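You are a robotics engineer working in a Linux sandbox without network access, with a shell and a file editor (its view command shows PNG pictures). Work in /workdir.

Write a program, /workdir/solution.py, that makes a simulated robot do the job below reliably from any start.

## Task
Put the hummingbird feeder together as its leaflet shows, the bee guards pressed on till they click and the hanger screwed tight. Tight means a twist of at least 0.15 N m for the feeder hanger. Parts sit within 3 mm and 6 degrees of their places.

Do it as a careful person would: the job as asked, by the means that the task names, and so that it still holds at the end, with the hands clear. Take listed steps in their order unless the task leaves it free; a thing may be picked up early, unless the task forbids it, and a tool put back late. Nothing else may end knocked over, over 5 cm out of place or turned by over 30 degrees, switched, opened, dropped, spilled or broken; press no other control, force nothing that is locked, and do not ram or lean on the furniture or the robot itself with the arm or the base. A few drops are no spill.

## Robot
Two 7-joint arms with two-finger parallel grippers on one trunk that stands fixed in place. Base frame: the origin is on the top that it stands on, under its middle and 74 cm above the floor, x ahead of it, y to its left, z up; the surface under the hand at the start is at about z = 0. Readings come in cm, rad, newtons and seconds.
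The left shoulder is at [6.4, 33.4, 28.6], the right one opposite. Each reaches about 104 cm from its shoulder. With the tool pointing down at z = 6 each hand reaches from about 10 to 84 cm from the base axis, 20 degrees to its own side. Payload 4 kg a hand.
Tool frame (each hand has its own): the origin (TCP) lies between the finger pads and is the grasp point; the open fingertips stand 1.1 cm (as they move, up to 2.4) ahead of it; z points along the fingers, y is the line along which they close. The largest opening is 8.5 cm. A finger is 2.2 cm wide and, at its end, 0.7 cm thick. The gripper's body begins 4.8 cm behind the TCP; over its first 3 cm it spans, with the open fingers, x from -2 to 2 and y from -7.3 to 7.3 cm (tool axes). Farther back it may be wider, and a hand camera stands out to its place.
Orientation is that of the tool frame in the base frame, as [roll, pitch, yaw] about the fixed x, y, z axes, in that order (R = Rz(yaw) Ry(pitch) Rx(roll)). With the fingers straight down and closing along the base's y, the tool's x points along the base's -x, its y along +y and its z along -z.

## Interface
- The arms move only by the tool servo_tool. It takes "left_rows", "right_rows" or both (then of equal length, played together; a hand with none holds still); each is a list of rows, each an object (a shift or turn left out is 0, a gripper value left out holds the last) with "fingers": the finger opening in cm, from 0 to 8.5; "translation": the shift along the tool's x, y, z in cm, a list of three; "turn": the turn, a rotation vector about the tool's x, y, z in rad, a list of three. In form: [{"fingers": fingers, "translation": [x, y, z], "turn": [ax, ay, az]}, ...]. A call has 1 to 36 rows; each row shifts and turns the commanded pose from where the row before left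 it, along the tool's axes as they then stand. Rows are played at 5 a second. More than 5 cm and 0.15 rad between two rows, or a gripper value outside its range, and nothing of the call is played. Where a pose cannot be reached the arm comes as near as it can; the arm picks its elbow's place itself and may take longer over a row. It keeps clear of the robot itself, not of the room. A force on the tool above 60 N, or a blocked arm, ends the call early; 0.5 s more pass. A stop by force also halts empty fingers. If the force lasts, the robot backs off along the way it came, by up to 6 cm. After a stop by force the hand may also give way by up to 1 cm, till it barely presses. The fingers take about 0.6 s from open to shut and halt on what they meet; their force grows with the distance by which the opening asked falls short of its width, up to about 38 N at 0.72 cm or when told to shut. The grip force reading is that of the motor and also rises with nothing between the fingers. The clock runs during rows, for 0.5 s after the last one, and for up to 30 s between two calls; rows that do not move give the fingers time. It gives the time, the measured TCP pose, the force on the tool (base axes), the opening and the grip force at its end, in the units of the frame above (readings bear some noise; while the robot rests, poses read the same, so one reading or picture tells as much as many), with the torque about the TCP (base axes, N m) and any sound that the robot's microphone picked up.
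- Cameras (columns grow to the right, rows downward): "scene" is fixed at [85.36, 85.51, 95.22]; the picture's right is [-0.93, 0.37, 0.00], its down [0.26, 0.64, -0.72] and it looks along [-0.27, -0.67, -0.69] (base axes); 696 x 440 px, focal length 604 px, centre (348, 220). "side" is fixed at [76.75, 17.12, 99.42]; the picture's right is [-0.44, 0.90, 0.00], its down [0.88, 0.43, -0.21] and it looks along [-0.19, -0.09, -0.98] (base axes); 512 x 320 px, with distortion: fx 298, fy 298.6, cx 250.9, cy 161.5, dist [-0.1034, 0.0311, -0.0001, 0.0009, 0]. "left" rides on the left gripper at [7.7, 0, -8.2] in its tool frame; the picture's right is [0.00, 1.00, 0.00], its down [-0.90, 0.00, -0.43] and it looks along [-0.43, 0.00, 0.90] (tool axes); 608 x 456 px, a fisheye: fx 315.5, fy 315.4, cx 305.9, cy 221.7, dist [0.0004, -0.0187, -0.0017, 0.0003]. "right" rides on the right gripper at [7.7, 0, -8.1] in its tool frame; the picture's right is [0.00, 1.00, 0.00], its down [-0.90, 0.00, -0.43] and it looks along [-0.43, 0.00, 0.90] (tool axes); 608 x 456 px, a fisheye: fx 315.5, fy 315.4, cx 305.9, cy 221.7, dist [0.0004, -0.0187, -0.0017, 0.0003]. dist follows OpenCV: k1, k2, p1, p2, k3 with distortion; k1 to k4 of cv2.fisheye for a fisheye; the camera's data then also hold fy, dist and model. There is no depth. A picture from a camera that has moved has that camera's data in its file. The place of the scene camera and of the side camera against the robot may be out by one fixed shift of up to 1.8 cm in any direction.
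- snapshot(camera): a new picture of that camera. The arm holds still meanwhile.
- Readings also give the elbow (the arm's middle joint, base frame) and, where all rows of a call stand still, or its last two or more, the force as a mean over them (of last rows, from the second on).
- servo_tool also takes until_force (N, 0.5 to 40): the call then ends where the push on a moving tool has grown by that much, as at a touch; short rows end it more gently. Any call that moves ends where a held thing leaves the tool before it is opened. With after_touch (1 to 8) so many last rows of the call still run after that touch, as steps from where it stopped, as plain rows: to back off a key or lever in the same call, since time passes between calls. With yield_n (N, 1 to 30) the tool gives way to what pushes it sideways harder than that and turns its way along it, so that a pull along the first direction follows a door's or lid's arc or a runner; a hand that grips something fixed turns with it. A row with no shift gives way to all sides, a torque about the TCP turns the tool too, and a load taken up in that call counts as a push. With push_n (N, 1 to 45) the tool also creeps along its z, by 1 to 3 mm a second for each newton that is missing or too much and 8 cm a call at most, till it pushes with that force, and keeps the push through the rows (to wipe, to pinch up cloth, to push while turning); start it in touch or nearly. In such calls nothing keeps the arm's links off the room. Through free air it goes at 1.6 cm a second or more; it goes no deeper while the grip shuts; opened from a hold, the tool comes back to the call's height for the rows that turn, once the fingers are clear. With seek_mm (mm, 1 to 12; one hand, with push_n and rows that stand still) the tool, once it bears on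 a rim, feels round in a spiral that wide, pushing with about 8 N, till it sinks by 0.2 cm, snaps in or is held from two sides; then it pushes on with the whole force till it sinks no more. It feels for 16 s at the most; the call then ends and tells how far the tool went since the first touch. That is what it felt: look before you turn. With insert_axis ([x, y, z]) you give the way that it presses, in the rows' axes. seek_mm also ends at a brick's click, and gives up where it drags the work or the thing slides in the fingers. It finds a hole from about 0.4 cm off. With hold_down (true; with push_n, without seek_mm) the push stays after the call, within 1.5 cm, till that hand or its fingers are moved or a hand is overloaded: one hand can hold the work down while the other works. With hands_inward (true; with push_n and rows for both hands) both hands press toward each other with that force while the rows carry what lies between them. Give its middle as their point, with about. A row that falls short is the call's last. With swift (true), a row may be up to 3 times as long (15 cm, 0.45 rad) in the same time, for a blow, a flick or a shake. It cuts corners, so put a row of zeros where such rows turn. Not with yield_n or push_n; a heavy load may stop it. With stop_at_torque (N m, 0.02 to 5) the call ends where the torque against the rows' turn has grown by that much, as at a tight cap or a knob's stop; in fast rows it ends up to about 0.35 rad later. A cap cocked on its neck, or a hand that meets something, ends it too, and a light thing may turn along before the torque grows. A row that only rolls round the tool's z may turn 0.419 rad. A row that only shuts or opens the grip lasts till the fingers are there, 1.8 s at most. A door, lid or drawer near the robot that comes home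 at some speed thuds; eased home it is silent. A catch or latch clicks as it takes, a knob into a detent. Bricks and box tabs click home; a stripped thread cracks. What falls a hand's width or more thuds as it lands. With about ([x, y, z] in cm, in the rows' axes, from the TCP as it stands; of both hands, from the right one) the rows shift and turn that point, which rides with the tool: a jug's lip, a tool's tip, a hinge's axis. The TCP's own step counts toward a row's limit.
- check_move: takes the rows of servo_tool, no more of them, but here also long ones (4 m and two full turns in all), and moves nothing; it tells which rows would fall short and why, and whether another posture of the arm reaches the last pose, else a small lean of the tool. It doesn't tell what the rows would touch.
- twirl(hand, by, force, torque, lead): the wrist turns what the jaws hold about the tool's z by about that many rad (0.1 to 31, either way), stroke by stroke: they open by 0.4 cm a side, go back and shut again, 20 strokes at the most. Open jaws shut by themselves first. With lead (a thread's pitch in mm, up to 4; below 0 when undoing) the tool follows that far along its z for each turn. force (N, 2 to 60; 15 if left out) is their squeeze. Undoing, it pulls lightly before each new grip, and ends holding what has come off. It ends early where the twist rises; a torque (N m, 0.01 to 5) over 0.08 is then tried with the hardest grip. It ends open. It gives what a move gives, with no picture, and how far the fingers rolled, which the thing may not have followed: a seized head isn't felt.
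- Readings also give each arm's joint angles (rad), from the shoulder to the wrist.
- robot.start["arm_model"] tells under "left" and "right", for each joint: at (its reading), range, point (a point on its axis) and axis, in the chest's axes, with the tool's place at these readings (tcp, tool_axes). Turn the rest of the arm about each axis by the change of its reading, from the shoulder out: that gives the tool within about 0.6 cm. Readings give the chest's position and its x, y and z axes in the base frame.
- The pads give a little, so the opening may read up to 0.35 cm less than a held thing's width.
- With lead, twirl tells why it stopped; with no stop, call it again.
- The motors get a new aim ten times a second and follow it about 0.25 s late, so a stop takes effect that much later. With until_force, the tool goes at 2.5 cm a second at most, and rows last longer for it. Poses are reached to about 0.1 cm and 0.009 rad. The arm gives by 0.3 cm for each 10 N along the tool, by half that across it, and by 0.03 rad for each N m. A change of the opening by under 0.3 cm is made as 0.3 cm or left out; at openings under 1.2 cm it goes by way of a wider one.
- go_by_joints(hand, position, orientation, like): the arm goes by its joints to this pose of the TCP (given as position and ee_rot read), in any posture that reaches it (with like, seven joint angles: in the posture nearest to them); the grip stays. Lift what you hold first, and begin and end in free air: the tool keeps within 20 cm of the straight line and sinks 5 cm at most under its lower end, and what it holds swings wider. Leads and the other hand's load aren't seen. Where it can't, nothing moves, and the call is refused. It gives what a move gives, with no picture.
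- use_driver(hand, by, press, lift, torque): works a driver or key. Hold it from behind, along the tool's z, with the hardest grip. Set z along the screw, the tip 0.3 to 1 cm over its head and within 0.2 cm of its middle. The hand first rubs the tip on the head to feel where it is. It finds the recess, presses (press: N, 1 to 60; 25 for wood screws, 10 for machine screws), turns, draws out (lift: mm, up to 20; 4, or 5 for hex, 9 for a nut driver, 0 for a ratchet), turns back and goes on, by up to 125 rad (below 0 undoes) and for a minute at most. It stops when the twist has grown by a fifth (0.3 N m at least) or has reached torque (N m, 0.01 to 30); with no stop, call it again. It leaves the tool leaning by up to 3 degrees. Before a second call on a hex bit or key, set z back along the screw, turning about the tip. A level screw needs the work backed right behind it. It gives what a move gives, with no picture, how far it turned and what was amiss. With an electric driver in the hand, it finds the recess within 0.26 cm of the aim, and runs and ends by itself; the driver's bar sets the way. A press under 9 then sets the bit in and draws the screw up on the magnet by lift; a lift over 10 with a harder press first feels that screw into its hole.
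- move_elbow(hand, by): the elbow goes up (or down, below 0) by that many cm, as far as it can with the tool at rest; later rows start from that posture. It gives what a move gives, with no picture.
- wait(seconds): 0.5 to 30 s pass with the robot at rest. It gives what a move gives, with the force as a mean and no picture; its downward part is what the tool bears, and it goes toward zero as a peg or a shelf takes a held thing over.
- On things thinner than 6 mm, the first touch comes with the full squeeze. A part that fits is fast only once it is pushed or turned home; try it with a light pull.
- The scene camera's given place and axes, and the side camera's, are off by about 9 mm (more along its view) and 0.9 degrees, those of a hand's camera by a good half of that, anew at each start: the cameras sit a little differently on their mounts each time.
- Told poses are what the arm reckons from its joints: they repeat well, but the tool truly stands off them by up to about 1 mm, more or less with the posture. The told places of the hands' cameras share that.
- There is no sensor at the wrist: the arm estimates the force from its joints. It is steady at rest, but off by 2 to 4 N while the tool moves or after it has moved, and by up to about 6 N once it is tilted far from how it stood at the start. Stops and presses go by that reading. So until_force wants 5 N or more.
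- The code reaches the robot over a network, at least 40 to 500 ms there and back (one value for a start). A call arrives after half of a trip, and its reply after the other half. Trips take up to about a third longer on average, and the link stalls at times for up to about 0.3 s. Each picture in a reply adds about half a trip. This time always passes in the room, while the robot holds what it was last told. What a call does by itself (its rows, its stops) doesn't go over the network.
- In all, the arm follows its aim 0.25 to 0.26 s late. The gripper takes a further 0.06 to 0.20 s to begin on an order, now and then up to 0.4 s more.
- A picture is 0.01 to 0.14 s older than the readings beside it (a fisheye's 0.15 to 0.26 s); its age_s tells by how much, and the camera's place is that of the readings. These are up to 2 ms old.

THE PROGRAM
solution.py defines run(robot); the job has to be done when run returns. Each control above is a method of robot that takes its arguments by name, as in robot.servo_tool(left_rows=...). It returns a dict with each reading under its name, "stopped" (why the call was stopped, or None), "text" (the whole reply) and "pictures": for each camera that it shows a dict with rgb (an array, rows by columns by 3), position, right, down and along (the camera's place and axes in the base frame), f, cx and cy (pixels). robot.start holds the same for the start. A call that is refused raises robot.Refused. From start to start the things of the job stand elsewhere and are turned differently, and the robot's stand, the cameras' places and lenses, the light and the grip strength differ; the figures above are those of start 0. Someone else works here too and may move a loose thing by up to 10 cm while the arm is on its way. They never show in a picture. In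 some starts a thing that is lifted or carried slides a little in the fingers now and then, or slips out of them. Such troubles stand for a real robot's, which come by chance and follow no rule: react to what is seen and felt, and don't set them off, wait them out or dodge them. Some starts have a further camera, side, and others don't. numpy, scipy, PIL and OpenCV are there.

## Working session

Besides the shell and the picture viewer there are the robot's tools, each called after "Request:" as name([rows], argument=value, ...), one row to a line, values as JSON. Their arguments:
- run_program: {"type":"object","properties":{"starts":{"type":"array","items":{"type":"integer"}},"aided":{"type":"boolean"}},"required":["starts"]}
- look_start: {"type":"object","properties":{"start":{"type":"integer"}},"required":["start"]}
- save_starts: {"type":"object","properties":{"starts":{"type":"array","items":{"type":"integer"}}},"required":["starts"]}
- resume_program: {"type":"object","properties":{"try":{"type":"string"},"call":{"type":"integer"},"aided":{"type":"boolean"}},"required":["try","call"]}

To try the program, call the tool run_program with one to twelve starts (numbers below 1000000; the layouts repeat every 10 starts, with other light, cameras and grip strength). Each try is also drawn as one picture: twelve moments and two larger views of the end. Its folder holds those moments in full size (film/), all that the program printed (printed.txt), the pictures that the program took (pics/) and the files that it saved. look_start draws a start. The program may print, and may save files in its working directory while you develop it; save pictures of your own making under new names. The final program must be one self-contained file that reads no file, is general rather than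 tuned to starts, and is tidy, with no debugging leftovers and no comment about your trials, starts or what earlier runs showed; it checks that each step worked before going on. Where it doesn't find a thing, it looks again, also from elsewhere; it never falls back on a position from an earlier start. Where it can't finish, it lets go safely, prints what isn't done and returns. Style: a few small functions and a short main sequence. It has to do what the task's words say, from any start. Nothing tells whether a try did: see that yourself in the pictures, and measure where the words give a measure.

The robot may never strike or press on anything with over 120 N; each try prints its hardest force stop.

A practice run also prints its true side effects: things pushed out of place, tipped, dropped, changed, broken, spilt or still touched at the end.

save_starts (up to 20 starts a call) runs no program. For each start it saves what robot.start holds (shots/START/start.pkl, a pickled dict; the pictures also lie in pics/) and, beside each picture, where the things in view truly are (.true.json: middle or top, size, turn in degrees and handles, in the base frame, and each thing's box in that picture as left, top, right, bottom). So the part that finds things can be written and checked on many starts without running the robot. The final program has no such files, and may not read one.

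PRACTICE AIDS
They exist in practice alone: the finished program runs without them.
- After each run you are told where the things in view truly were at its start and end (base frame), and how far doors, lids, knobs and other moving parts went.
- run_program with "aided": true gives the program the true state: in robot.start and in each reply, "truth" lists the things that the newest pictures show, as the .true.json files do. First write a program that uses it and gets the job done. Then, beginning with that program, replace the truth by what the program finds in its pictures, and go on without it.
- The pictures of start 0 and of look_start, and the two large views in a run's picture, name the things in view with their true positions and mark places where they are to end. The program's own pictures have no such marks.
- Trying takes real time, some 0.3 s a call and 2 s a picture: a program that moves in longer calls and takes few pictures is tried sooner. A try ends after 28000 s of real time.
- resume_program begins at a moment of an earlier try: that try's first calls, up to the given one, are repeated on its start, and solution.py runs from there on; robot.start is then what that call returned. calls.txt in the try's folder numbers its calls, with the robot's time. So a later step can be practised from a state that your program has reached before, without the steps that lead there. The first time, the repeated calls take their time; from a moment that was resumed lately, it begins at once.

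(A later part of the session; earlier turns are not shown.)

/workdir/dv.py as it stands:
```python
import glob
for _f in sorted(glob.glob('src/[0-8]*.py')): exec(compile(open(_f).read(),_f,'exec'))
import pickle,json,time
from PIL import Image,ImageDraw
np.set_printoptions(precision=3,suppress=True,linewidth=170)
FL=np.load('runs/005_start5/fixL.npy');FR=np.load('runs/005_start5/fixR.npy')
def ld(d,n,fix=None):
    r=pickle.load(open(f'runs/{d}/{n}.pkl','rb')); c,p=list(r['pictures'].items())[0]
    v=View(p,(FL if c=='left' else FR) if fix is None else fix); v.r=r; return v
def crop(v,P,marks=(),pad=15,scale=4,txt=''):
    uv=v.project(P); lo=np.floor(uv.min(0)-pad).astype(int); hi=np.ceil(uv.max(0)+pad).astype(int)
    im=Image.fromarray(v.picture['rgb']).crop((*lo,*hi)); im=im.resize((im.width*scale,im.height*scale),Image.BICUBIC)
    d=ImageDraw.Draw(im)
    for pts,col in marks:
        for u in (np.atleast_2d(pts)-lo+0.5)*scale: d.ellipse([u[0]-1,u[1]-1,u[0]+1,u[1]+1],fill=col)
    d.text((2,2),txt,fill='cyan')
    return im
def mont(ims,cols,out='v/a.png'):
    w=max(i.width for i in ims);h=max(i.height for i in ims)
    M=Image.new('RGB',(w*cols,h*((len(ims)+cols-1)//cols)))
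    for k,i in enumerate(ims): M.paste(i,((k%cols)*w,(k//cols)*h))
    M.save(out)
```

```bash
cd /workdir && cat src/3_steps.py
```

```text
# ------------------------------------------------------------- finding things

class Feeder:
    """Where the feeder stands, as last seen."""

    def __init__(self):
        self.position = None    # of the cover's underside, once it is on
        self.spoke = 0.0
        self.slid = np.zeros(3)

    def update(self, view):
        position, share = fit([view], "red", COVER.shape, self.position, spans=(12, 5, 3))
        if share < 0.4:
            raise Trouble("the feeder is not where it was")
        self.position = position
        self.spoke += wrap(spoke_angle(view, position) - self.spoke, np.pi / 2)

    def confirm(self, view):
        """See from close by that nobody has moved it since the last look."""
        position, share = fit([view], "red", COVER.shape, self.position, spans=(8, 5, 3))
        if share < 0.15 or apart(position, self.position) > 0.5:
            raise Trouble("the feeder has been moved")

    def places(self, kind):
        points = post_tips(self.position, self.spoke) if kind in (FLOWER, GUARD) else [self.position]
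        return [np.append(point[:2], kind.seat) for point in points]


def survey(hand):
    """Pictures of this hand's side of the table, from other and more places after failures."""
    x = (40.0, 46.0, 37.0)[hand.failures % 3]
    sides = np.array([26.0, 14.0, 2.0, -10.0][:3 + (hand.failures > 1)]) - (0.0, 5.0)[hand.failures % 2]
    hand.ready()
    views = []
    for y in sides:
        hand.go([x, y * hand.outward, 28.0], 0.0, -0.3, fingers=8.5)
        views.append(hand.look())
    return views


def choose(hand, found, kind):
    """One of the found parts that the hand can reach; another one after each failure."""
    found = [position for position in found if hand.reaches(position + CLEAR * UP, 0.0, -0.25)]
    if not found:
        raise Trouble(f"no {kind.name} is in sight")
    return found[hand.failures % len(found)]


def surroundings(parts, nearest=34.0):
    """Points on the given things, on the leaflet that leans back behind them and on the railing at the left."""
    points = np.concatenate([np.empty((0, 3)), *parts])
    foot = points[abs(points[:, 1]) < 20, 0].min(initial=min(nearest, 34.0)) - 2.8
    leaflet = [(foot - z / 2, y, z) for z in range(27) for y in range(-26, 27)]
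    return np.vstack([points, leaflet, [(x, 49, z) for z in range(0, 23, 2) for x in range(20, 80, 2)]])


def find_part(hand, feeder, kind):
    """A loose part of that kind, if need be one half hidden by the perch ring, and the obstacles round it."""
    views = survey(hand)
    loose = {other: [p for p in agree(views, other, 0.0, 0.64) if apart(p, feeder.position) > 8] for other in LOOSE}
    if hand.failures and not loose[kind]:
        loose[kind] = [p for p in agree(views, kind, 0.0, 0.38) if 7.8 < apart(p, feeder.position) < 14]
    guess = choose(hand, loose[kind], kind)
    others = [p + (HANGER_ROOM if other is HANGER else other.shape)
              for other in LOOSE for p in loose[other] if p is not guess]
    return guess, surroundings(others + [feeder.position + FEEDER_ROOM], guess[0] - kind.radius)


def calibrate(hand, height):
    """Find how the camera really sits on the hand, from the dots on the posts of the cover."""
    cover = choose(hand, agree(survey(hand), COVER, height), COVER)
    views, marks, spoke = [], [], None
    for shift, yaw, lean in (((0, 0, 16), 0, 0), ((0, -2, 10), 1.5, 0), ((-2, 8, 10), 0, -0.4),
                             ((0, 2, 10), -1.5, 0), ((-3, -8, 10), 0, 0)):
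        hand.go(cover + shift, yaw, lean)
        view = hand.look()
        rough, _ = match(view, view.mask("red"), COVER.shape, cover, 30)
        seen, share = fit([view], "red", COVER.shape, rough, free=3, spans=(12, 8, 4, 2))
        if share < 0.4:
            raise Trouble("the cover is not where it was")
        angle = spoke_angle(view, seen)
        spoke = angle if spoke is None else spoke + wrap(angle - spoke, np.pi / 2)
        dots = [post_dot(view, view.layers["red"], tip, 0.4) for tip in post_tips(seen, spoke)]
        marks += [(view, post, view.project(dot)) for post, dot in enumerate(dots) if dot is not None]
        views.append(view)

    def misses(unknown):
        for view in views:
            view.remount(unknown[:6])
        tips = post_tips(np.append(unknown[6:8], height), unknown[8])
        return np.concatenate([view.project(tips[post]) - pixel for view, post, pixel in marks]
                              + [unknown[:3] / 3, unknown[3:6] / 0.03])

    rough = least_squares(misses, [*np.zeros(6), *cover[:2], spoke])
    best = least_squares(misses, rough.x, loss="cauchy", f_scale=0.5)
    errors = np.linalg.norm(best.fun[:-6].reshape(-1, 2), axis=1)
    if np.sum(errors < 1.2) < 13:
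        raise Trouble("the cover's posts are not seen clearly")
    hand.mount = best.x[:6]


def find_basin(views):
    """The stud that has the basin's rim round it."""
    rims = [(sum(fit([view], "white", BASIN_RIM, stud)[1] for view in views), *stud) for stud in agree(views, STUD, 0.0)]
    if not rims or max(rims)[0] < 1.0:
        raise Trouble("no basin is in sight")
    return np.array(max(rims)[1:])


def stud_top(view, guess):
    rough, score = match(view, view.mask("yellow"), STUD.shape, guess * [1, 1, 0], 14)
    if score < 0.5:
        raise Trouble("the basin's stud is not where it was")
    return fit([view], "yellow", STUD_END, rough, spans=(3, 2, 2))[0] + STUD.height * UP


def inspect(hand, feeder):
    """Look down on the feeder; search for it if it is not there."""
    for search in (False, True):
        if search:
            feeder.position = choose(hand, agree(survey(hand), COVER, COVER.seat), COVER)
        hand.rise(CLEAR + 2.0)
        hand.go(np.append(feeder.position[:2], 21.0), 0.0, 0.0)
        view = hand.look()
        try:
            feeder.update(view)
            return view
        except Trouble:
            if search:
                raise


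def empty_places(hand, feeder, kind):
    view = inspect(hand, feeder)
    mask = ~view.mask("red") if kind is FLOWER else view.mask(kind.colour)
    return [index for index, place in enumerate(feeder.places(kind)) if not seated(view, mask, kind, place)]


def seated(view, mask, kind, place):
    position, score = match(view, mask, kind.shape, place, 8)
    return score > 0.5 and apart(position, place) < 0.6


# --------------------------------------------------------- taking and placing

def grip_pose(kind, position, yaw, lean):
    """Where the TCP has to be for the lowest corner of the pads to bear on a part."""
    tips = position + kind.tips * UP + 1.1 * (abs(np.sin(lean)) * UP - np.sin(lean) * heading(yaw))
    return tips - finger_length(kind.width) * attitude(yaw, lean)[:, 2]


def clear_grips(kind, position, yaws, leans, obstacles, margin=0.0):
    """The pairs of yaw and lean that keep the gripper off the obstacles, the best first."""
    half = kind.opening / 2
    # boxes from the fingers to the wrist: middle and half depth in x, half width in y, ends in z
    boxes = np.array([(0, 1.1, half + 1.1, -5, 2.5), (0, 2, half + 4, -7, -1.3), (0, 2, 7, -10, -4),
                      (0, 4.2, 4.5, -15, -6.5), (7, 3.5, 3, -15, -5.5), (0, 5.5, 5.5, -37, -14)]).T[..., None]

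    def room(yaw, lean):
        x, y, z = ((obstacles - grip_pose(kind, position, yaw, lean)) @ attitude(yaw, lean)).T
        return np.max([abs(x - boxes[0]) - boxes[1], abs(y) - boxes[2], boxes[3] - z, z - boxes[4]], axis=0).min()

    rooms = {(yaw, lean): room(yaw, lean) for yaw in yaws if abs(yaw) < 1.65 for lean in leans}
    return sorted((grip for grip in rooms if rooms[grip] > margin),
                  key=lambda grip: abs(grip[1]) + 0.1 * abs(grip[0]) - min(rooms[grip], margin + 0.8))


def best_grip(hand, kind, positions, yaws, leans, obstacles):
    """The first of the positions with a yaw and a lean that are clear and within reach."""
    for position in positions:
        for yaw, lean in clear_grips(kind, position, yaws, leans, obstacles):
            goal = grip_pose(kind, position, yaw, lean)
            if hand.reaches(goal, yaw, lean) and hand.reaches(way_in(goal, yaw, lean)[0], yaw, lean):
                return position, yaw, lean
    raise Trouble(f"there is no room for the {kind.name}")


def way_in(goal, yaw, lean):
    """Two stations on the way down to a grip: clear of everything, and a little back along the fingers."""
    near = goal - (3.5 + 2.0 * abs(lean)) * attitude(yaw, lean)[:, 2]
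    return np.append(near[:2], goal[2] + CLEAR), near


def way_out(hand):
    for station in way_in(hand.position, hand.yaw, hand.lean)[::-1]:
        hand.go(station, step=2.0)


def approach(hand, kind, position, yaw, lean):
    high, near = way_in(grip_pose(kind, position, yaw, lean), yaw, lean)
    hand.go(high, yaw, lean)
    hand.go(near, until_force=15)


def close_on(hand, kind, position, turn):
    goal = grip_pose(kind, position, hand.yaw, hand.lean)
    hand.go(goal, within=0.15, step=0.5, until_force=10)
    hand.grip(0.0)
    hand.load = Load(kind, (goal, hand.yaw, hand.lean), (position - hand.position) @ hand.axes, turn - hand.yaw)


def take(hand, kind, guess, obstacles):
    """Pick a part up from the table, looking at it again as the hand comes nearer."""
    hand.go(guess + ([1.0, 0.0, 16.0] if kind is HANGER else [-2.0, 0.0, 15.0]), 0.0, 0.0, fingers=kind.opening)
    view = hand.look()
    rough, _ = match(view, view.mask(kind.colour), kind.shape, guess, 12)
    position, turn = measure(view, kind, rough)
    yaws = wrap(turn + (np.pi / 2 if kind is FLOWER else 0), kind.period) + kind.period * np.arange(-8, 9)
    leans = [0.0] if kind in (COVER, HANGER) else [0.0, -0.25, 0.25, -0.4, 0.4]
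    approach(hand, kind, *best_grip(hand, kind, [position], yaws, leans, obstacles))
    close_on(hand, kind, *measure(hand.look(), kind, position))
    check_hold(hand, hand.look(), 0.35)
    way_out(hand)


def check_hold(hand, view, allowed):
    """See that the part is still in the fingers as it was, and note just how it sits."""
    load = hand.load
    if abs(hand.reading("width") - load.kind.width) > 0.25:
        raise Trouble(f"the {load.kind.name} is not in the fingers")
    expected = hand.position + hand.axes @ load.offset
    position, turn = measure(view, load.kind, expected, least=0.35)
    if apart(position, expected) > allowed:
        raise Trouble(f"the {load.kind.name} has shifted in the fingers")
    load.offset, load.turn = (position - hand.position) @ hand.axes, turn - hand.yaw


def bring(hand, place, z, yaw=None, **options):
    """Move so that the held part comes over a place, its underside at that height."""
    yaw = hand.yaw if yaw is None else yaw
    hand.go(np.append(place[:2], z) - attitude(yaw, hand.lean) @ hand.load.offset, yaw, step=3.0, **options)


def lower(hand, tip):
    """Feel the held part down over the post or stud with that tip; tell whether it went down."""
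    bring(hand, tip, STUD.height + 1.0)
    bring(hand, tip, tip[2] + 0.5, within=0.06)
    goal = hand.position - (tip[2] + 0.5 - hand.load.kind.seat) * UP
    hand.feel_down(goal)
    return hand.position[2] < goal[2] + 0.4


def put_on(hand, place, yaw, find_tip, confirm):
    """Carry the held part to its place and set it on; where it is blocked, look again and try close by."""
    kind = hand.load.kind
    beside = place - kind.aside[0] * heading(yaw) - kind.aside[1] * heading(yaw + np.pi / 2)
    bring(hand, beside, CLEAR, yaw)
    for offset in [np.zeros(3), np.zeros(3), *0.13 * heading(yaw + np.arange(4) * np.pi / 2)]:
        bring(hand, beside, STUD.height + 1.2)
        view = hand.look()
        check_hold(hand, view, 0.2)
        tip = find_tip(view) + offset
        if lower(hand, tip):
            confirm(hand.look())
            hand.load = None
            hand.grip(kind.opening)
            return tip
        bring(hand, tip, STUD.height + 1.2)
    raise Trouble(f"the {kind.name} does not go down")


# ------------------------------------------------- parts that have gone astray

MEETING = np.array([50.0, 0.0, 30.0])
RIGHTWARD = np.array([0.0, -1.0, 0.0])
SPOTS = [np.array([x, y, 0.0]) for x in range(38, 63, 3) for y in range(-18, 34, 3) if np.hypot(x, y - 33) < 69]


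def look_round(hand, place):
    hand.ready()
    views = []
    for shift in ((4, 0, 13), (-1, 13, 13), (-1, -13, 13)):
        hand.slide(np.clip(place + shift, -22, [70, 38, 13]), fingers=8.5)
        views.append(hand.look())
    return views


def shared(kind):
    """The grip that leaves room for a second pair of fingers."""
    return replace(kind, tips=0.75, opening=2.0) if kind is GUARD else kind


def hand_over(giver, taker, kind, middle, axis, spot):
    """Show the part's top to the other hand, which takes it by that; its middle and axis are in the giver's axes."""
    yaw = np.pi / 2 if axis[0] < -0.7 else -np.pi / 2
    lean = giver.lean - np.pi / 2 * (axis[2] > 0.7)
    giver.swing(MEETING - attitude(yaw, lean) @ middle, yaw, lean)
    reach = kind.tips - kind.middle + finger_length(kind.width)
    goal = giver.position + giver.axes @ middle + reach * RIGHTWARD
    taker.grip(kind.opening)
    taker.swing(goal + 16.0 * RIGHTWARD, 0.0, 0.0, roll=-np.pi / 2)
    for short in (8.0, 1.0, 0.0):
        taker.nudge(goal + short * RIGHTWARD - taker.position, until_force=12)
    taker.grip(0.0)
    if kind.width - 0.25 < taker.reading("width") < 2 * kind.radius + 0.25:
        giver.grip(giver.load.kind.opening)
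        giver.load, taker.load = None, Load(kind, (grip_pose(kind, spot, 0.0, 0.0), 0.0, 0.0))
    else:
        taker.grip(kind.opening)
    taker.nudge(8.0 * RIGHTWARD)
    taker.park()
    if giver.load:
        raise Trouble(f"the other hand missed the {kind.name}")
    giver.ready()


def set_upright(hand, helper, kind, place, obstacles):
    """Stand a part up if it has fallen over; give the place where it then stands."""
    for _ in range(4):
        middle, axis = examine(look_round(hand, place), kind, place)
        place = middle * [1, 1, 0]
        if axis[2] > 0:
            return place
        if axis[2] < 0:
            grip, yaws, leans = shared(kind), np.arange(-8, 9) * 0.2, [0.2, 0.4]
        else:
            grip = replace(kind, tips=0.2, opening=2 * kind.radius + 1.3, width=2 * kind.radius)
            place, yaws, leans = place - 1.15 * axis, [wrap(np.arctan2(axis[1], axis[0]), np.pi)], [0.0, 0.3, -0.3]
        hand.grip(grip.opening)
        approach(hand, grip, *best_grip(hand, grip, [place], yaws, leans, obstacles))
        close_on(hand, grip, place, 0.0)
        in_hand = (middle - hand.position) @ hand.axes, axis @ hand.axes
        way_out(hand)
        spots = sorted(SPOTS, key=lambda spot: 0.03 * apart(spot, (52, 16, 0)) - min(apart(obstacles, spot).min(), 7))
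        place, _, _ = best_grip(helper, kind, spots, [0.0], [0.0], obstacles)
        try:
            hand_over(hand, helper, shared(kind), *in_hand, place)
        finally:
            helper.let_go()
            helper.park()
    raise Trouble(f"the {kind.name} does not stand upright")


def uncover(hand, feeder, place):
    """Slide the feeder, held by the cover's hub, a little way off a part that lies under its perch ring."""
    inspect(hand, feeder)
    shift = 4.5 * level_toward(place, feeder.position) - feeder.slid
    hand.grip(COVER.opening)
    approach(hand, COVER, feeder.position, wrap(feeder.spoke, np.pi / 2), 0.0)
    close_on(hand, COVER, feeder.position, 0.0)
    hand.load = None
    hand.go(hand.position + shift, step=0.4, until_force=20)
    feeder.position, feeder.slid = feeder.position + shift, feeder.slid + shift
    hand.grip(COVER.opening)
    inspect(hand, feeder)


# ------------------------------------------------------------------ the steps

def put_cover(hand, feeder):
    if feeder.position is None:
        views = survey(hand)
        basin = find_basin(views)
        take(hand, COVER, choose(hand, agree(views, COVER, 0.0), COVER), surroundings([]))
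        find_stud = partial(stud_top, guess=basin)
        tip = put_on(hand, basin, 0.0, find_stud, find_stud)
        feeder.position = np.append(tip[:2], COVER.seat)
    if apart(stud_top(inspect(hand, feeder), feeder.position), feeder.position) > 0.4:
        raise Trouble("the cover is not on the stud")


def put_all(hand, helper, feeder, kind):
    """Fill the places for one kind of part, looking after each whether it sits."""

    def find_tip(view):
        feeder.update(view)
        if kind not in (FLOWER, GUARD):
            return stud_top(view, feeder.position)
        tip = post_dot(view, view.rgb[0], post_tips(feeder.position, feeder.spoke)[empty[0]], 0.35)
        if tip is None:
            raise Trouble("the post's tip is not seen")
        return tip

    empty = empty_places(hand, feeder, kind)
    while empty:
        guess, obstacles = find_part(hand, feeder, kind)
        if hand.failures and apart(guess, feeder.position) < 11.8:
            uncover(hand, feeder, guess)
            guess, obstacles = find_part(hand, feeder, kind)
        if hand.failures:
            guess = set_upright(hand, helper, kind, guess, obstacles)
        take(hand, kind, guess, obstacles)
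        swing = wrap(feeder.spoke - hand.load.turn - hand.yaw, 2 * np.pi / 5) if kind is FLOWER else 0.0
        put_on(hand, feeder.places(kind)[empty[0]], hand.yaw + swing, find_tip, feeder.confirm)
        hand.rise(hand.position[2] + 5.0)
        before, empty = empty, empty_places(hand, feeder, kind)
        if len(empty) >= len(before):
            raise Trouble(f"the {kind.name} does not sit in its place")


def bear_down(hand, depth):
    """The shift of the told pose that presses straight down, as the arm gives away from its shoulder."""
    return depth * (0.3 * level_toward(hand.position, hand.shoulder) - UP)


def press_guard(hand, feeder, index):
    """Press a guard home with the shut fingertips, a little toward the feeder's middle."""
    view = inspect(hand, feeder)
    guard, _ = measure(view, GUARD, feeder.places(GUARD)[index])
    touch = guard + (GUARD.height + finger_length(0.0)) * UP
    inward = level_toward(guard, feeder.position)
    hand.go(touch + 2.5 * UP, fingers=0.0)
    free, told, hand.clicked = hand.reading("wrist_force"), np.zeros(3), False
    hand.slide(touch - 0.5 * UP, step=0.3, until_force=5)
    force = hand.reading("wrist_force") - free
    while not hand.clicked and force[2] < 46 and told[2] > -4 and abs(hand.position[2] - touch[2]) < 0.7:
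        sideways = (force + 0.1 * force[2] * inward) * [1, 1, 0]
        shift = bear_down(hand, 0.4) + 0.02 * inward + 0.015 * sideways
        hand.nudge(shift)
        told += shift
        force = hand.reading("wrist_force") - free
    hand.nudge(-told)
    if not hand.clicked:
        raise Trouble("a bee guard did not click")


def twist(hand, feeder, angle, step, **options):
    """Bear down on the held hanger and turn it on; tell whether the turn was stopped."""
    push = bear_down(hand, 1.2)
    hand.nudge(push)
    hand.roll(angle, step, **options)
    if hand.reply["stopped"]:
        hand.slide(np.append(feeder.position[:2], hand.position[2]))
        return True
    hand.nudge(-push)
    return False


def is_tight(hand, feeder):
    """The torque reading wanders, but only a tight hanger drags the pressed feeder round on the table."""
    feeder.update(hand.look())
    spoke = feeder.spoke
    twist(hand, feeder, 0.25, 0.05)
    feeder.update(hand.look())
    return spoke - feeder.spoke > 0.1


def tighten(hand, feeder):
    """Screw the hanger down by half turns, pressing the feeder on the table so that it stays."""
    view = inspect(hand, feeder)
    hanger = feeder.places(HANGER)[0]
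    yaw = wrap(ring_angle(view, measure(view, HANGER, hanger)[0]) - 0.4, np.pi) + 0.4
    goal = grip_pose(HANGER, hanger, yaw, 0.0)
    hand.go(goal + 4.0 * UP, yaw, fingers=HANGER.opening)
    for _ in range(10):
        hand.go(np.append(feeder.position[:2], goal[2]), within=0.15, until_force=10)
        hand.grip(0.0)
        if abs(hand.reading("width") - HANGER.width) > 0.25:
            raise Trouble("the hanger's ring is not in the fingers")
        for _ in range(8):
            if twist(hand, feeder, hand.yaw + 1.6, 0.3, stop_at_torque=0.19) and is_tight(hand, feeder):
                hand.grip(HANGER.opening)
                hand.rise(goal[2] + 5.0)
                return
            if hand.yaw < -1.2:
                break
        hand.grip(HANGER.opening)
        hand.roll(-np.pi, 0.4)
    raise Trouble("the hanger does not come tight")


def persist(hand, step, *arguments):
    """Do a step, letting go and beginning anew whenever it fails."""
    for hand.failures in range(16):
        try:
            step(hand, *arguments)
            return True
        except (Trouble, hand.robot.Refused) as trouble:
            print(f"{step.__name__}: {trouble}")
            hand.let_go()
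    return False


def run(robot):
    left, right, feeder = Hand(robot, "left"), Hand(robot, "right"), Feeder()
    steps = [
        ("right camera calibrated", right, calibrate, 0.0),
        ("cover on the basin", right, put_cover, feeder),
        ("right arm out of the way", right, Hand.park),
        ("left camera calibrated", left, calibrate, COVER.seat),
        ("flowers on the posts", left, put_all, right, feeder, FLOWER),
        ("bee guards on the posts", left, put_all, right, feeder, GUARD),
        *[(f"bee guard {index + 1} pressed home", left, press_guard, feeder, index) for index in range(4)],
        ("ant moat on the stud", left, put_all, right, feeder, MOAT),
        ("hanger on the stud", left, put_all, right, feeder, HANGER),
        ("hanger screwed tight", left, tighten, feeder),
        ("left arm out of the way", left, Hand.park),
    ]
    for number, (_, *step) in enumerate(steps):
        if not persist(*step):
            print("Not done:", "; ".join(name for name, *_ in steps[number:]))
            return
    print("The feeder is put together.")
```

```bash
cd /workdir && cat src/1_vision.py; cat src/9_dev.py; cat rig.py rigB.py
```

```text
"""Put the hummingbird feeder together: cover, flowers, bee guards, ant moat, hanger.

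Lengths are in cm, angles in rad, forces in N.  Each hand measures with its own
camera, which it first calibrates on the cover's post tips.  A part's position
is the middle of its underside.
"""
from dataclasses import dataclass, replace
from functools import partial

import cv2
import numpy as np
from scipy import ndimage
from scipy.optimize import least_squares
from scipy.spatial.transform import Rotation

UP = np.array([0.0, 0.0, 1.0])


class Trouble(Exception):
    """A step did not work out."""


def heading(angle):
    """Level unit vector(s) at that angle from the base's x."""
    return np.stack([np.cos(angle), np.sin(angle), np.zeros_like(angle, float)], -1)


def unit(vectors):
    return vectors / (np.linalg.norm(vectors, axis=-1, keepdims=True) + 1e-12)


def wrap(angle, period):
    return (angle + period / 2) % period - period / 2


def apart(a, b):
    """Distance as seen from above."""
    return np.linalg.norm((np.asarray(a) - b)[..., :2], axis=-1)


def level_toward(start, end):
    return unit((end - start) * [1, 1, 0])


def along(axis):
    """A rotation that turns up into that direction."""
    return Rotation.align_vectors([axis], [UP])[0]


def lathe(*rings):
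    """Points on level circles, each given as (radius, height)."""
    circle = heading(np.linspace(0, 2 * np.pi, 48, endpoint=False))
    return np.concatenate([r * circle + z * UP for r, z in rings])


# ------------------------------------------------------------------ the parts

@dataclass(frozen=True, eq=False)
class Kind:
    name: str
    colour: str
    shape: np.ndarray           # its convex body
    hole: np.ndarray = None     # the rim of its hole, where that shows from above
    height: float = 0.0
    width: float = 0.0          # between the fingers
    opening: float = 0.0        # of the fingers before and after holding it
    tips: float = 0.0           # height of the fingertips over its underside
    period: float = 0.2         # between the directions from which it can be taken
    seat: float = 0.0           # height of its underside on the feeder
    aside: tuple = (4.0, 0.0)   # where its place shows beside it, ahead and to the left

    @property
    def radius(self):
        return self.shape[:, 0].max()

    @property
    def middle(self):
        return self.shape[:, 2].max() / 2


STUD = Kind("basin", "yellow", lathe((0.25, 4.8), (0.25, 6.7)), height=6.8)
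COVER = Kind("cover", "red", lathe((7.98, 0), (7.98, 1.15)), lathe((0.345, 2.3)),
             height=3.0, width=3.0, opening=4.6, tips=1.3, seat=2.8, aside=(3.0, 15.5))
FLOWER = Kind("flower", "white", lathe((1.75, 0.5), (1.75, 1.05)), lathe((0.37, 0.72)),
              height=1.05, width=3.4, opening=4.7, tips=0.22, period=np.pi / 5, seat=3.97)
GUARD = Kind("bee guard", "yellow", lathe((0.7, 0), (0.7, 1.3), (0.3, 1.48)),
             height=1.5, width=1.4, opening=2.6, tips=0.4, seat=4.9, aside=(2.0, 0.0))
MOAT = Kind("ant moat", "green", lathe((2.39, 0), (2.39, 1.7)),
            height=1.7, width=4.8, opening=6.0, tips=0.5, seat=5.15, aside=(5.0, 0.0))
HANGER = Kind("hanger", "yellow", lathe((1.33, 0), (1.33, 2.85), (0.25, 3.6)),
              height=10.6, width=0.4, opening=3.6, tips=8.0, period=np.pi, seat=5.9)
LOOSE = (FLOWER, GUARD, MOAT, HANGER)

BASIN_RIM = lathe((7.4, 3.2))
STUD_END = lathe((0.28, 5.6), (0.28, 6.55), (0.17, 6.8))
HANGER_ROOM = lathe(*[(1.35, z) for z in np.linspace(0, 10.6, 12)])
FEEDER_ROOM = lathe((7.4, -2.0), (7.4, -1.0), (7.4, 0), (10.3, 0.3), (10.3, 1.0), (8, 1.2), (6, 3.6))
POST_RADIUS = 5.2
RING_HEIGHT, RING_RADIUS = 9.25, 1.15
TINTS = {"red": (2, -1, -1), "yellow": (0, 1, -1), "green": (-1, 2, -1), "white": (0, 1, 1)}


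# --------------------------------------------------------------------- seeing

class View:
    """A hand camera's picture, with the correction of its mount applied."""

    def __init__(self, picture, mount):
        self.picture = picture
        self.focal = np.array([picture["f"], picture["fy"]])
        self.centre = np.array([picture["cx"], picture["cy"]])
        self.rgb = r, g, b = ndimage.gaussian_filter(np.moveaxis(picture["rgb"], -1, 0).astype(float), (0, 0.7, 0.7))
        self.bright = np.maximum(np.maximum(r, g), b)
        self.layers = {"red": r - np.maximum(g, b), "yellow": np.minimum(g, 3 * r - 2 * g) - b,
                       "green": g - np.maximum(r, b), "white": np.minimum(np.minimum(r, g), b)}
        self.remount(mount)

    def remount(self, mount):
        told = np.array([self.picture[k] for k in ("right", "down", "along")]).T
        self.eye = self.picture["position"] + told @ mount[:3]
        self.axes = told @ Rotation.from_rotvec(mount[3:]).as_matrix()

    def bend(self, angle):
        return np.polyval([*self.picture["dist"][::-1], 1.0], angle ** 2)

    def project(self, points):
        p = (points - self.eye) @ self.axes
        off = np.linalg.norm(p[..., :2], axis=-1, keepdims=True) + 1e-12
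        angle = np.arctan2(off, p[..., 2:])
        return self.centre + self.focal * p[..., :2] / off * angle * self.bend(angle)

    def lift(self, pixels, z):
        """Where the pixels' rays meet the level z."""
        q = (np.asarray(pixels, float) - self.centre) / self.focal
        angle = off = np.linalg.norm(q, axis=-1, keepdims=True) + 1e-12
        for _ in range(5):
            angle = off / self.bend(angle)
        ray = np.concatenate([q / off * np.sin(angle), np.cos(angle)], -1) @ self.axes.T
        return self.eye + ray * (z - self.eye[2]) / np.minimum(ray[..., 2:], -0.05)

    def read(self, image, pixels):
        return ndimage.map_coordinates(image, [pixels[..., 1], pixels[..., 0]], order=1)

    def sample(self, colour, points):
        return self.read(self.layers[colour], self.project(points))

    def mask(self, colour):
        layer = self.layers[colour]
        if colour == "white":
            table = np.median(layer[40:260, 120:490])
            return (layer > min(1.35 * table, table + 45)) & (layer > 0.7 * self.bright)
        return layer > {"red": 0.14, "yellow": 0.2, "green": 0.075}[colour] * (self.bright + 15)


def match(view, mask, shape, guess, reach):
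    """Slide a shape's silhouette over a mask; give the best position and its score."""
    middle = shape.mean(0)
    outline = view.project(shape + guess)
    low = np.floor(outline.min(0)).astype(int) - 6
    size = np.ceil(outline.max(0)).astype(int) + 7 - low
    inside = np.zeros(size[::-1], np.uint8)
    hull = cv2.convexHull(np.round((outline - low) * 16).astype(np.int32))
    cv2.fillConvexPoly(inside, hull, 1, shift=4)
    band = cv2.dilate(inside, np.ones((9, 9))) - cv2.dilate(inside, np.ones((3, 3)))
    stencil = (inside / inside.sum() - band / band.sum()).astype(np.float32)
    shift = np.float32([[1, 0, reach - low[0]], [0, 1, reach - low[1]]])
    patch = cv2.warpAffine(mask.astype(np.float32), shift, tuple(size + 2 * reach))
    _, score, _, best = cv2.minMaxLoc(cv2.matchTemplate(patch, stencil, cv2.TM_CCORR))
    pixel = view.project(guess + middle) + np.array(best) - reach
    return view.lift(pixel, guess[2] + middle[2]) - middle, score


def spot(view, kind, z, least):
    """Scores and rough positions of all that looks like this kind of part standing at height z."""
    mask, step = view.mask(kind.colour), max(kind.radius / 4, 0.15)
    grid = np.stack(np.meshgrid(np.arange(22, 75, step), np.arange(-46, 44, step), [z]), -1)[:, :, 0]
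    plan = view.read(mask.astype(np.float32), view.project(grid + kind.shape.mean(0)))
    size = kind.radius / step
    blobs = ndimage.gaussian_filter(plan, 0.6 * size) - ndimage.gaussian_filter(plan, 1.5 * size)
    found = []
    for position in grid[(blobs == ndimage.maximum_filter(blobs, 9)) & (blobs > 0.2)]:
        for reach in (8 + int(12 * step), 4):
            position, score = match(view, mask, kind.shape, position, reach)
        if score > least:
            found.append((score, position))
    return found


def trace(view, colour, points, span, sign):
    """Look for the colour's edge across the outline of a convex set of points."""
    hull = cv2.convexHull(view.project(points).astype(np.float32), returnPoints=False).ravel()
    corners = points[np.append(hull, hull[0])]
    run = np.append(0, np.cumsum(np.linalg.norm(np.diff(view.project(corners), axis=0), axis=1)))
    stops = np.linspace(0, run[-1], 72, endpoint=False)
    rim = np.stack([np.interp(stops, run, c) for c in corners.T], -1)
    pixels = view.project(rim)
    normal = unit(np.roll(pixels, -1, 0) - np.roll(pixels, 1, 0))[:, ::-1] * [1, -1]
    steps = np.arange(-span - 0.5, span + 0.51, 0.1)
    rgb = np.stack([view.read(plane, pixels[:, None] + normal[:, None] * steps[:, None]) for plane in view.rgb], -1)
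    change, tint = unit(rgb[:, :8].mean(1) - rgb[:, -8:].mean(1)), sign * unit(np.array(TINTS[colour]))
    profile = np.einsum("nsc,nc->ns", rgb, change + tint)
    drop = ndimage.gaussian_filter1d(profile[:, :-10] - profile[:, 10:], 3, axis=1)
    edge = pixels + normal * steps[5:-5][drop.argmax(1), None]
    clear = (change @ tint > 0) & (drop.max(1) > 4.5) & (drop.argmax(1) % (drop.shape[1] - 1) > 0)
    return rim[clear], normal[clear], edge[clear]


def fit(views, colour, shape, position, free=2, sign=1, spans=(5, 3, 2)):
    """Move a shape till its outline lies on the edges; give its position and the share that agrees."""
    position, share = np.array(position, float), 0.0
    for span in spans:
        marks = [(view, *trace(view, colour, shape + position, span, sign)) for view in views]

        def misses(step):
            step = np.pad(step, (0, 3 - free))
            return np.concatenate([((view.project(rim + step) - edge) * normal).sum(1)
                                   for view, rim, normal, edge in marks] + [step])

        best = least_squares(misses, np.zeros(free), loss="cauchy", f_scale=0.7)
        position[:free] += best.x
        share = np.sum(np.abs(best.fun[:-3]) < span / 2) / (72 * len(views))
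    return position, share


def phase(view, colour, centre, radii, lobes):
    """Direction of one of the lobes that the colour makes round a centre, and their strength."""
    angles = np.linspace(0, 2 * np.pi, 720, endpoint=False)
    ring = view.sample(colour, centre + np.multiply.outer(radii, heading(angles))).mean(0)
    wave = np.mean(ring * np.exp(1j * lobes * angles))
    return np.angle(wave) / lobes, abs(wave)


def spoke_angle(view, cover):
    """Direction of a spoke of the cover's perch ring."""
    angles = np.linspace(0, 2 * np.pi, 1440, endpoint=False)
    points = cover + 0.75 * UP + np.multiply.outer([8.6, 8.9, 9.2], heading(angles))
    ring = view.read(view.mask("red").astype(float), view.project(points)).min(0)
    ridge = ndimage.gaussian_filter1d(ring, 6, mode="wrap") - ndimage.gaussian_filter1d(ring, 20, mode="wrap")
    return angles[np.maximum(ridge, 0).reshape(4, -1).sum(0).argmax()]


def post_tips(cover, spoke):
    return cover + COVER.height * UP + POST_RADIUS * heading(spoke + np.pi / 4 + np.arange(4) * np.pi / 2)


def post_dot(view, image, tip, reach):
    """The dot on a post's tip near there, which is dark in that image of the view, or None."""
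    grid = np.arange(-reach, reach + 0.001, 0.015)
    points = tip + np.stack(np.meshgrid(grid, grid, [0.0]), -1)
    around = heading(np.arange(12) * np.pi / 6)
    depth = (np.sort(view.read(image, view.project(points + 0.21 * around)))[..., :6].mean(-1)
             - view.read(image, view.project(points + 0.04 * around)).mean(-1))
    depth = ndimage.gaussian_filter(depth, 2)
    i, j = np.unravel_index(depth.argmax(), depth.shape)
    inside = 0 < min(i, j) and max(i, j) < len(grid) - 1
    return points[i, j, 0] if inside and depth[i, j] > 5 else None


def ring_angle(view, hanger):
    """Direction of the plane of the hanger's ring."""
    angles, round_ring = np.linspace(0, np.pi, 90, endpoint=False), np.linspace(0, 2 * np.pi, 60)
    across = np.multiply.outer(np.cos(round_ring), heading(angles))
    upward = np.multiply.outer(np.sin(round_ring), UP)[:, None]
    shine = view.sample("yellow", hanger + RING_HEIGHT * UP + RING_RADIUS * (across + upward))
    return angles[np.sqrt(np.maximum(shine, 0)).mean(0).argmax()]


def measure(view, kind, guess, least=0.5):
    """Exact position of a part near the guess, and the direction of its petal or ring."""
    if kind.hole is None:
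        position, share = fit([view], kind.colour, kind.shape, guess)
    else:
        position, share = fit([view], kind.colour, kind.hole, guess, sign=-1, spans=(4, 3, 2))
    if share < least:
        raise Trouble(f"the {kind.name} is not where it was")
    if kind is FLOWER:
        return position, phase(view, "white", position + FLOWER.height * UP, [1.55, 1.7, 1.9], 5)[0]
    return position, ring_angle(view, position) if kind is HANGER else 0.0


def hole_depth(view, flower):
    """Positive for a flower that shows its dished top, whose hole appears shifted toward the camera."""
    grid = np.arange(-2.1, 2.1, 0.05)
    points = flower + np.stack(np.meshgrid(grid, grid, [FLOWER.height / 2]), -1)[:, :, 0]
    shine, off = view.sample("white", points), apart(points, flower)
    face = (shine > 0.85 * np.median(shine[off < 1.2])) & (off < 2.1)
    whole = ndimage.binary_fill_holes(face)
    hole = whole & ~face & (off < 0.9)
    return (points[hole].mean(0) - points[whole].mean(0)) @ (view.eye - flower) if hole.any() else 0.0


def like_a_top(views, kind, middle, end):
    """How much the end of a part in that direction looks like its top."""
    if kind is FLOWER:
        return end[2] * sum(hole_depth(view, middle) for view in views)
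    if kind is HANGER:
        ring = middle + (RING_HEIGHT - kind.middle) * end + lathe((0.6, 0), (RING_RADIUS, 0))
        return end[2] or np.mean([view.read(view.mask("yellow") * 1.0, view.project(ring)) for view in views])
    mouth = middle + kind.middle * end + along(end).apply(lathe((0.12, 0), (0.55, 0)))
    shades = [view.read(view.bright, view.project(mouth)).reshape(2, -1).mean(1) + 1.0
              for view in views if unit(view.eye - middle) @ end > 0.35]
    return max((bore / rim for bore, rim in shades), default=0.7)


def examine(views, kind, guess):
    """The middle of a part that may have fallen over, and the direction of its top."""
    mask = views[0].mask(kind.colour)

    def locate(axis):
        body = along(axis).apply(kind.shape - kind.middle * UP)
        rough, _ = match(views[0], mask, body, np.append(guess[:2], kind.middle if axis[2] else kind.radius), 12)
        return *fit(views, kind.colour, body, rough), axis

    lying = heading(np.arange(24) * np.pi / 12) if kind in (GUARD, HANGER) else []
    middle, share, axis = max(map(locate, [UP, *lying]), key=lambda found: found[1])
    if share < 0.2:
        raise Trouble(f"the {kind.name} is not where it was")
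    top = max(axis, -axis, key=partial(like_a_top, views, kind, middle))
    return middle if top[2] else locate(top)[0], top


def agree(views, kind, z, least=0.45):
    """Positions at which two or more of the views show such a part."""
    seen = [(score, position, view) for view in views for score, position in spot(view, kind, z, least)]
    found = []
    for _, position, _ in sorted(seen, key=lambda item: -item[0]):
        same = {view: other for _, other, view in seen if apart(other, position) < 0.7 + kind.radius / 10}
        if len(same) > 1 and all(apart(position, known) > 0.7 + kind.radius for known in found):
            found.append(np.mean(list(same.values()), axis=0))
    return found


# ============================ DEV INSTRUMENTATION ============================
import pickle as _pk, functools as _ft
np.set_printoptions(precision=2, suppress=True, linewidth=200)
_LOG = open('log.txt', 'w', buffering=1)
import builtins as _b
def print(*a):
    _b.print(*a, file=_LOG)
    if not str(a[0]).startswith((' ', '==')): _b.print(*a)
_S = {'n': 0, 'truth': [], 'hand': None}
def _f(x):
    if isinstance(x, Kind): return x.name
    if isinstance(x, View): return 'v%d' % getattr(x, 'n', -1)
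    if isinstance(x, Hand): return x.side[0].upper()
    if isinstance(x, Feeder): return 'F'
    if isinstance(x, (float, np.floating)): return '%.2f' % x
    if isinstance(x, np.ndarray): return str(x) if x.size < 13 else 'arr'
    if isinstance(x, list) and len(x) > 20: return 'many'
    if isinstance(x, (list, tuple)): return '[' + ' '.join(_f(i) for i in x[:8]) + ']'
    return str(x)
_N = {'cover': 'cover', 'flower': 'flower', 'bee guard': 'guard', 'ant moat': 'moat', 'hanger': 'hanger', 'basin': 'basin'}
def _true(kind, p):
    c = [t for t in _S['truth'] if _N[kind.name] in t['name']]
    if not c: return ''
    t = min(c, key=lambda t: apart(np.array(t['centre']), p))
    return ' TRUE %s z%s yaw %s tilt %s' % (t['centre'][:2], t['foot_top_z'][0], t['yaw'], t['tilt'])
def _log(name, extra=None):
    fn = globals()[name]
    @_ft.wraps(fn)
    def w(*a, **k):
        try: r = fn(*a, **k)
        except Trouble as e:
            print('  !', name, _f(list(a)), e); raise
        print('  .', name, _f([x for x in a]), '->', _f(r), extra(a, r) if extra else '')
        return r
    globals()[name] = w
_look, _servo, _persist, _fit, _match = Hand.look, Hand.servo, persist, fit, match
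def _lk(self):
    self.reply = self.robot.wait(seconds=0.5); _S['calls'] = _S.get('calls', 0) + 2
    r = self.robot.snapshot(camera=self.side)
    v = View(r['pictures'][self.side], self.mount); _S['n'] += 1; v.n = _S['n']; _S['truth'] = r.get('truth', [])
    pic = dict(v.picture); pic['rgb'] = cv2.imencode('.png', pic['rgb'])[1]
    _pk.dump(dict(pic=pic, side=self.side, mount=self.mount, tcp=self.position, R=self.axes, yaw=self.yaw, lean=self.lean, truth=_S['truth'], load=None if not self.load else (self.load.kind.name, self.load.offset), width=self.reading('width')), open('view%03d.pkl' % v.n, 'wb'))
    return v
Hand.look = _lk
def _sv(self, rows, **o):
    _servo(self, rows, **o); r = self.reply; _S['t'] = r['time_s']
    if r['stopped'] or r.get('heard') or _S.get('verbose'):
        print('    >', r['time_s'], self.side[0], self.position, 'F', self.reading('wrist_force'), 'T', self.reading('ft_torque'), 'w', self.reading('width'), 'E', self.reading('elbow').round(0), (r['stopped'] or '').replace('the force on the tool changed by as much as asked', 'TOUCH')[:110], r.get('heard') or '')
Hand.servo = _sv
_sw = Hand.swing
def _swing(self, *a, **k):
    _sw(self, *a, **k); r = self.reply
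    if r['stopped'] or _S.get('verbose'): print('    >> swing', r['time_s'], self.side[0], self.position, self.reading('ee_rot'), 'E', self.reading('elbow').round(0), self.reading('joint angles'), r['stopped'] or '')
Hand.swing = _swing
def persist(hand, step, *a):
    print('==', max(hand.reply['time_s'], _S.get('t', 0)), step.__name__, _f(list(a)))
    _S['verbose'] = step.__name__ in ('press_guard', 'tighten')
    r = _persist(hand, step, *a)
    return r
def fit(*a, **k):
    r = _fit(*a, **k); _S['share'] = r[1]; _S['fpos'] = r[0]; return r
def match(*a, **k):
    r = _match(*a, **k); _S['score'] = r[1]; _S['mpos'] = r[0]; return r
_ls = least_squares
def least_squares(f, x0, **k):
    r = _ls(f, x0, **k)
    if len(x0) == 9 and 'loss' in k: print('  BA', np.round(r.x, 3).tolist(), np.linalg.norm(r.fun[:-6].reshape(-1, 2), axis=1).round(1))
    return r
_log('measure', lambda a, r: 'share %.2f' % _S['share'] + _true(a[1], r[0]))
_log('stud_top', lambda a, r: 'share %.2f score %.2f' % (_S['share'], _S['score']) + _true(STUD, r))
_cf = Feeder.confirm
def _confirm(self, view):
    try: _cf(self, view)
    finally: print('  . confirm', _f(view), 'share %.2f off %.2f' % (_S['share'], apart(_S['fpos'], self.position)), _true(COVER, self.position))
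Feeder.confirm = _confirm
_log('agree'); _log('best_grip'); _log('examine', lambda a, r: _true(a[1], r[0])); _log('set_upright'); _log('uncover'); _log('hand_over'); _log('find_basin', lambda a, r: _true(STUD, r))
_log('twist', lambda a, r: 'yaw %.2f %s' % (a[0].yaw, a[0].position))
_log('is_tight', lambda a, r: 'spoke %.1f share %.2f' % (np.degrees(a[1].spoke), _S['share']) + _true(COVER, a[1].position) + _true(HANGER, a[1].position))
_seated = seated
def seated(view, mask, kind, place):
    r = _seated(view, mask, kind, place)
    print('  . seated', _f(view), kind.name, r, 'score %.2f off %.2f' % (_S['score'], apart(_S['mpos'], place)), _true(kind, place) if _S['score'] > 0.1 else ''); return r
_log('check_hold', lambda a, r: 'off %s turn %.2f w %s' % (a[0].load.offset, a[0].load.turn, a[0].reading('width')))
_log('inspect', lambda a, r: '%s spoke %.1f share %.2f' % (a[1].position, np.degrees(a[1].spoke), _S['share']) + _true(COVER, a[1].position))
_log('lower', lambda a, r: str(a[0].position + a[0].axes @ a[0].load.offset))
_pd = post_dot
def post_dot(view, image, tip, reach):
    r = _pd(view, image, tip, reach)
    if reach < 0.39: print('  . post_dot', _f(view), tip, None if r is None else (r - tip)[:2])
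    return r
_lg = Hand.let_go
def _letgo(self):
    _lg(self); _lk(self)
    print('  . after let_go v%d' % _S['n'], [(t['name'].split()[-1], t['centre'], t['tilt']) for t in _S['truth'] if t['tilt'] > 2 and 'leaf' not in t['name']])
Hand.let_go = _letgo

_KN = {'flower': FLOWER, 'guard': GUARD, 'moat': MOAT, 'hanger': HANGER}
_W = {}
def world(hand):
    """truth of loose parts, merged over scene snapshots"""
    t = hand.robot.snapshot(camera='scene').get('truth', []) 
    return [(k, np.array(i['centre']), i) for i in t for n, k in _KN.items() if n in i['name']]
def show(hand, tag=''):
    print('WORLD', tag, [(k.name[-5:], c.tolist(), i['tilt']) for k, c, i in world(hand)])
def obst(hand, feeder, me):
    w = [(k, c * [1, 1, 0]) for k, c, i in world(hand) if apart(c, me) > 0.8]
    return surroundings([c + (HANGER_ROOM if k is HANGER else k.shape) for k, c in w] + [feeder.position + FEEDER_ROOM])
def setup(robot, mount, pos, spoke):
    left, feeder = Hand(robot, "left"), Feeder()
    left.mount = np.array(mount); feeder.position = np.array(pos); feeder.spoke = np.radians(spoke)
    return left, feeder
def three(hand, guess):
    for shift in ((1, 0, 14), (-1, 13, 14), (-1, -13, 14)):
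        hand.go(np.clip(guess + shift, -22, [70, 38, 14]), 0.0, 0.0, fingers=8.5)
        hand.look()
    print('three', _S['n'] - 2, guess)
def rig_turn(hand, helper, feeder, kind, c, axis_claim):
    ob = obst(hand, feeder, c); grip = shared(kind); half = kind.shape[:, 2].max() / 2
    if kind is FLOWER: grip = replace(kind, tips=0.4)
    place, home = open_spot(helper, shared(kind), 0.0, 0.0, ob)
    seize(hand, grip, c, YAWS, [0.2, 0.4], ob)
    ih = (c + half * UP - hand.position) @ hand.axes, axis_claim @ hand.axes
    way_out(hand)
    try: hand_over(hand, helper, kind, *ih, home)
    finally: helper.let_go(); helper.park()
    return place
def run(robot):
    left, feeder = setup(robot, [-0.2509, 0.1477, 0.4076, -0.0056, 0.0059, -0.0002], [48.49, -3.6, 2.8], -23.5)
    right = Hand(robot, 'right'); left.let_go()
    def force(step):
        def w(hand, *a):
            hand.failures += 1
            return step(hand, *a)
        w.__name__ = step.__name__
        return w
    for kind in (FLOWER, GUARD, MOAT):
        print('RESULT', kind.name, persist(left, force(put_all), right, feeder, kind))
    left.park()
```

```bash
cd /workdir && ls; ls runs 2>/dev/null | tail -5; d=$(ls -d */031_start40 031_start40 2>/dev/null | head -1); echo $d; sed -n 650,690p $d/calls.txt | cut -c1-260; cat dv2.py
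```

```text
build.sh
cam.py
devlib.py
ds.py
dv.py
dv2.py
e1.py
e10.py
e11.py
e12.py
e2.py
e3.py
e4.py
e5.py
e6.py
e7.py
e8.py
e9.py
ed.py
mont.py
o1.txt
o2.txt
pics
pk.py
rep.sh
rig.py
rigA.py
rigB.py
runs
runs_latest.sh
shots
sol_016.py
solution.py
src
src_v3
start0
t1.py
t10.py
t11.py
t12.py
t2.py
t20.py
t21.py
t22.py
t23.py
t24.py
t25.py
t26.py
t27.py
t28.py
t29.py
t3.py
t30.py
t31.py
t4.py
t40.py
t41.py
t42.py
t43.py
t44.py
t45.py
t46.py
t47.py
t48.py
t49.py
t5.py
t6.py
t7.py
t8.py
t9.py
v
027_start40
028_start40
029_start40
030_start40
031_start40
runs/031_start40
650 929.7 s snapshot
651 932.0 s servo_tool
652 933.1 s wait
653 933.2 s snapshot
654 936.1 s servo_tool
655 937.2 s wait
656 937.3 s snapshot
657 940.6 s servo_tool
658 942.0 s servo_tool
659 946.1 s servo_tool
660 948.3 s servo_tool
661 949.3 s servo_tool
662 950.4 s servo_tool
663 952.0 s servo_tool
664 955.1 s go_by_joints
665 957.1 s servo_tool
666 960.8 s go_by_joints
667 964.6 s servo_tool
668 968.0 s servo_tool
669 969.1 s servo_tool
670 970.4 s servo_tool
671 971.6 s servo_tool
672 972.6 s servo_tool
673 975.6 s servo_tool
674 976.8 s wait
675 977.8 s servo_tool
676 978.8 s servo_tool
677 980.0 s wait
678 980.1 s snapshot
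679 981.2 s servo_tool
680 982.3 s wait
681 983.8 s servo_tool
682 984.8 s servo_tool
683 985.9 s wait
684 986.0 s snapshot
685 989.1 s servo_tool
686 990.3 s wait
687 990.4 s snapshot
688 991.7 s servo_tool
689 992.7 s servo_tool
690 995.6 s go_by_joints
exec(open('dv.py').read())
import os
def lv(run,n):
    r=pickle.load(open(f'runs/{run}/view{n:03d}.pkl','rb')); p=dict(r['pic']); p['rgb']=cv2.imdecode(p['rgb'],1)
    v=View(p,r['mount']); v.r=r; v.n=n; return v
def tr(v,name): return [t for t in v.r['truth'] if name in t['name']]
def full(v,scale=1.0,box=None):
    im=Image.fromarray(v.picture['rgb'])
    if box: im=im.crop(box)
    im=im.resize((int(im.width*scale),int(im.height*scale)),Image.BICUBIC); ImageDraw.Draw(im).text((3,3),str(v.n),fill='yellow'); return im
if __name__=='__main__' and len(__import__('sys').argv)>3 and __import__('sys').argv[0].endswith('dv2.py'):
    import sys
    # dv2.py run cols scale n[:x0,y0,x1,y1] ...
    mont([full(lv(sys.argv[1],int(a.split(':')[0])),float(sys.argv[3]),tuple(map(int,a.split(':')[1].split(','))) if ':' in a else None) for a in sys.argv[4:]],int(sys.argv[2]))
```

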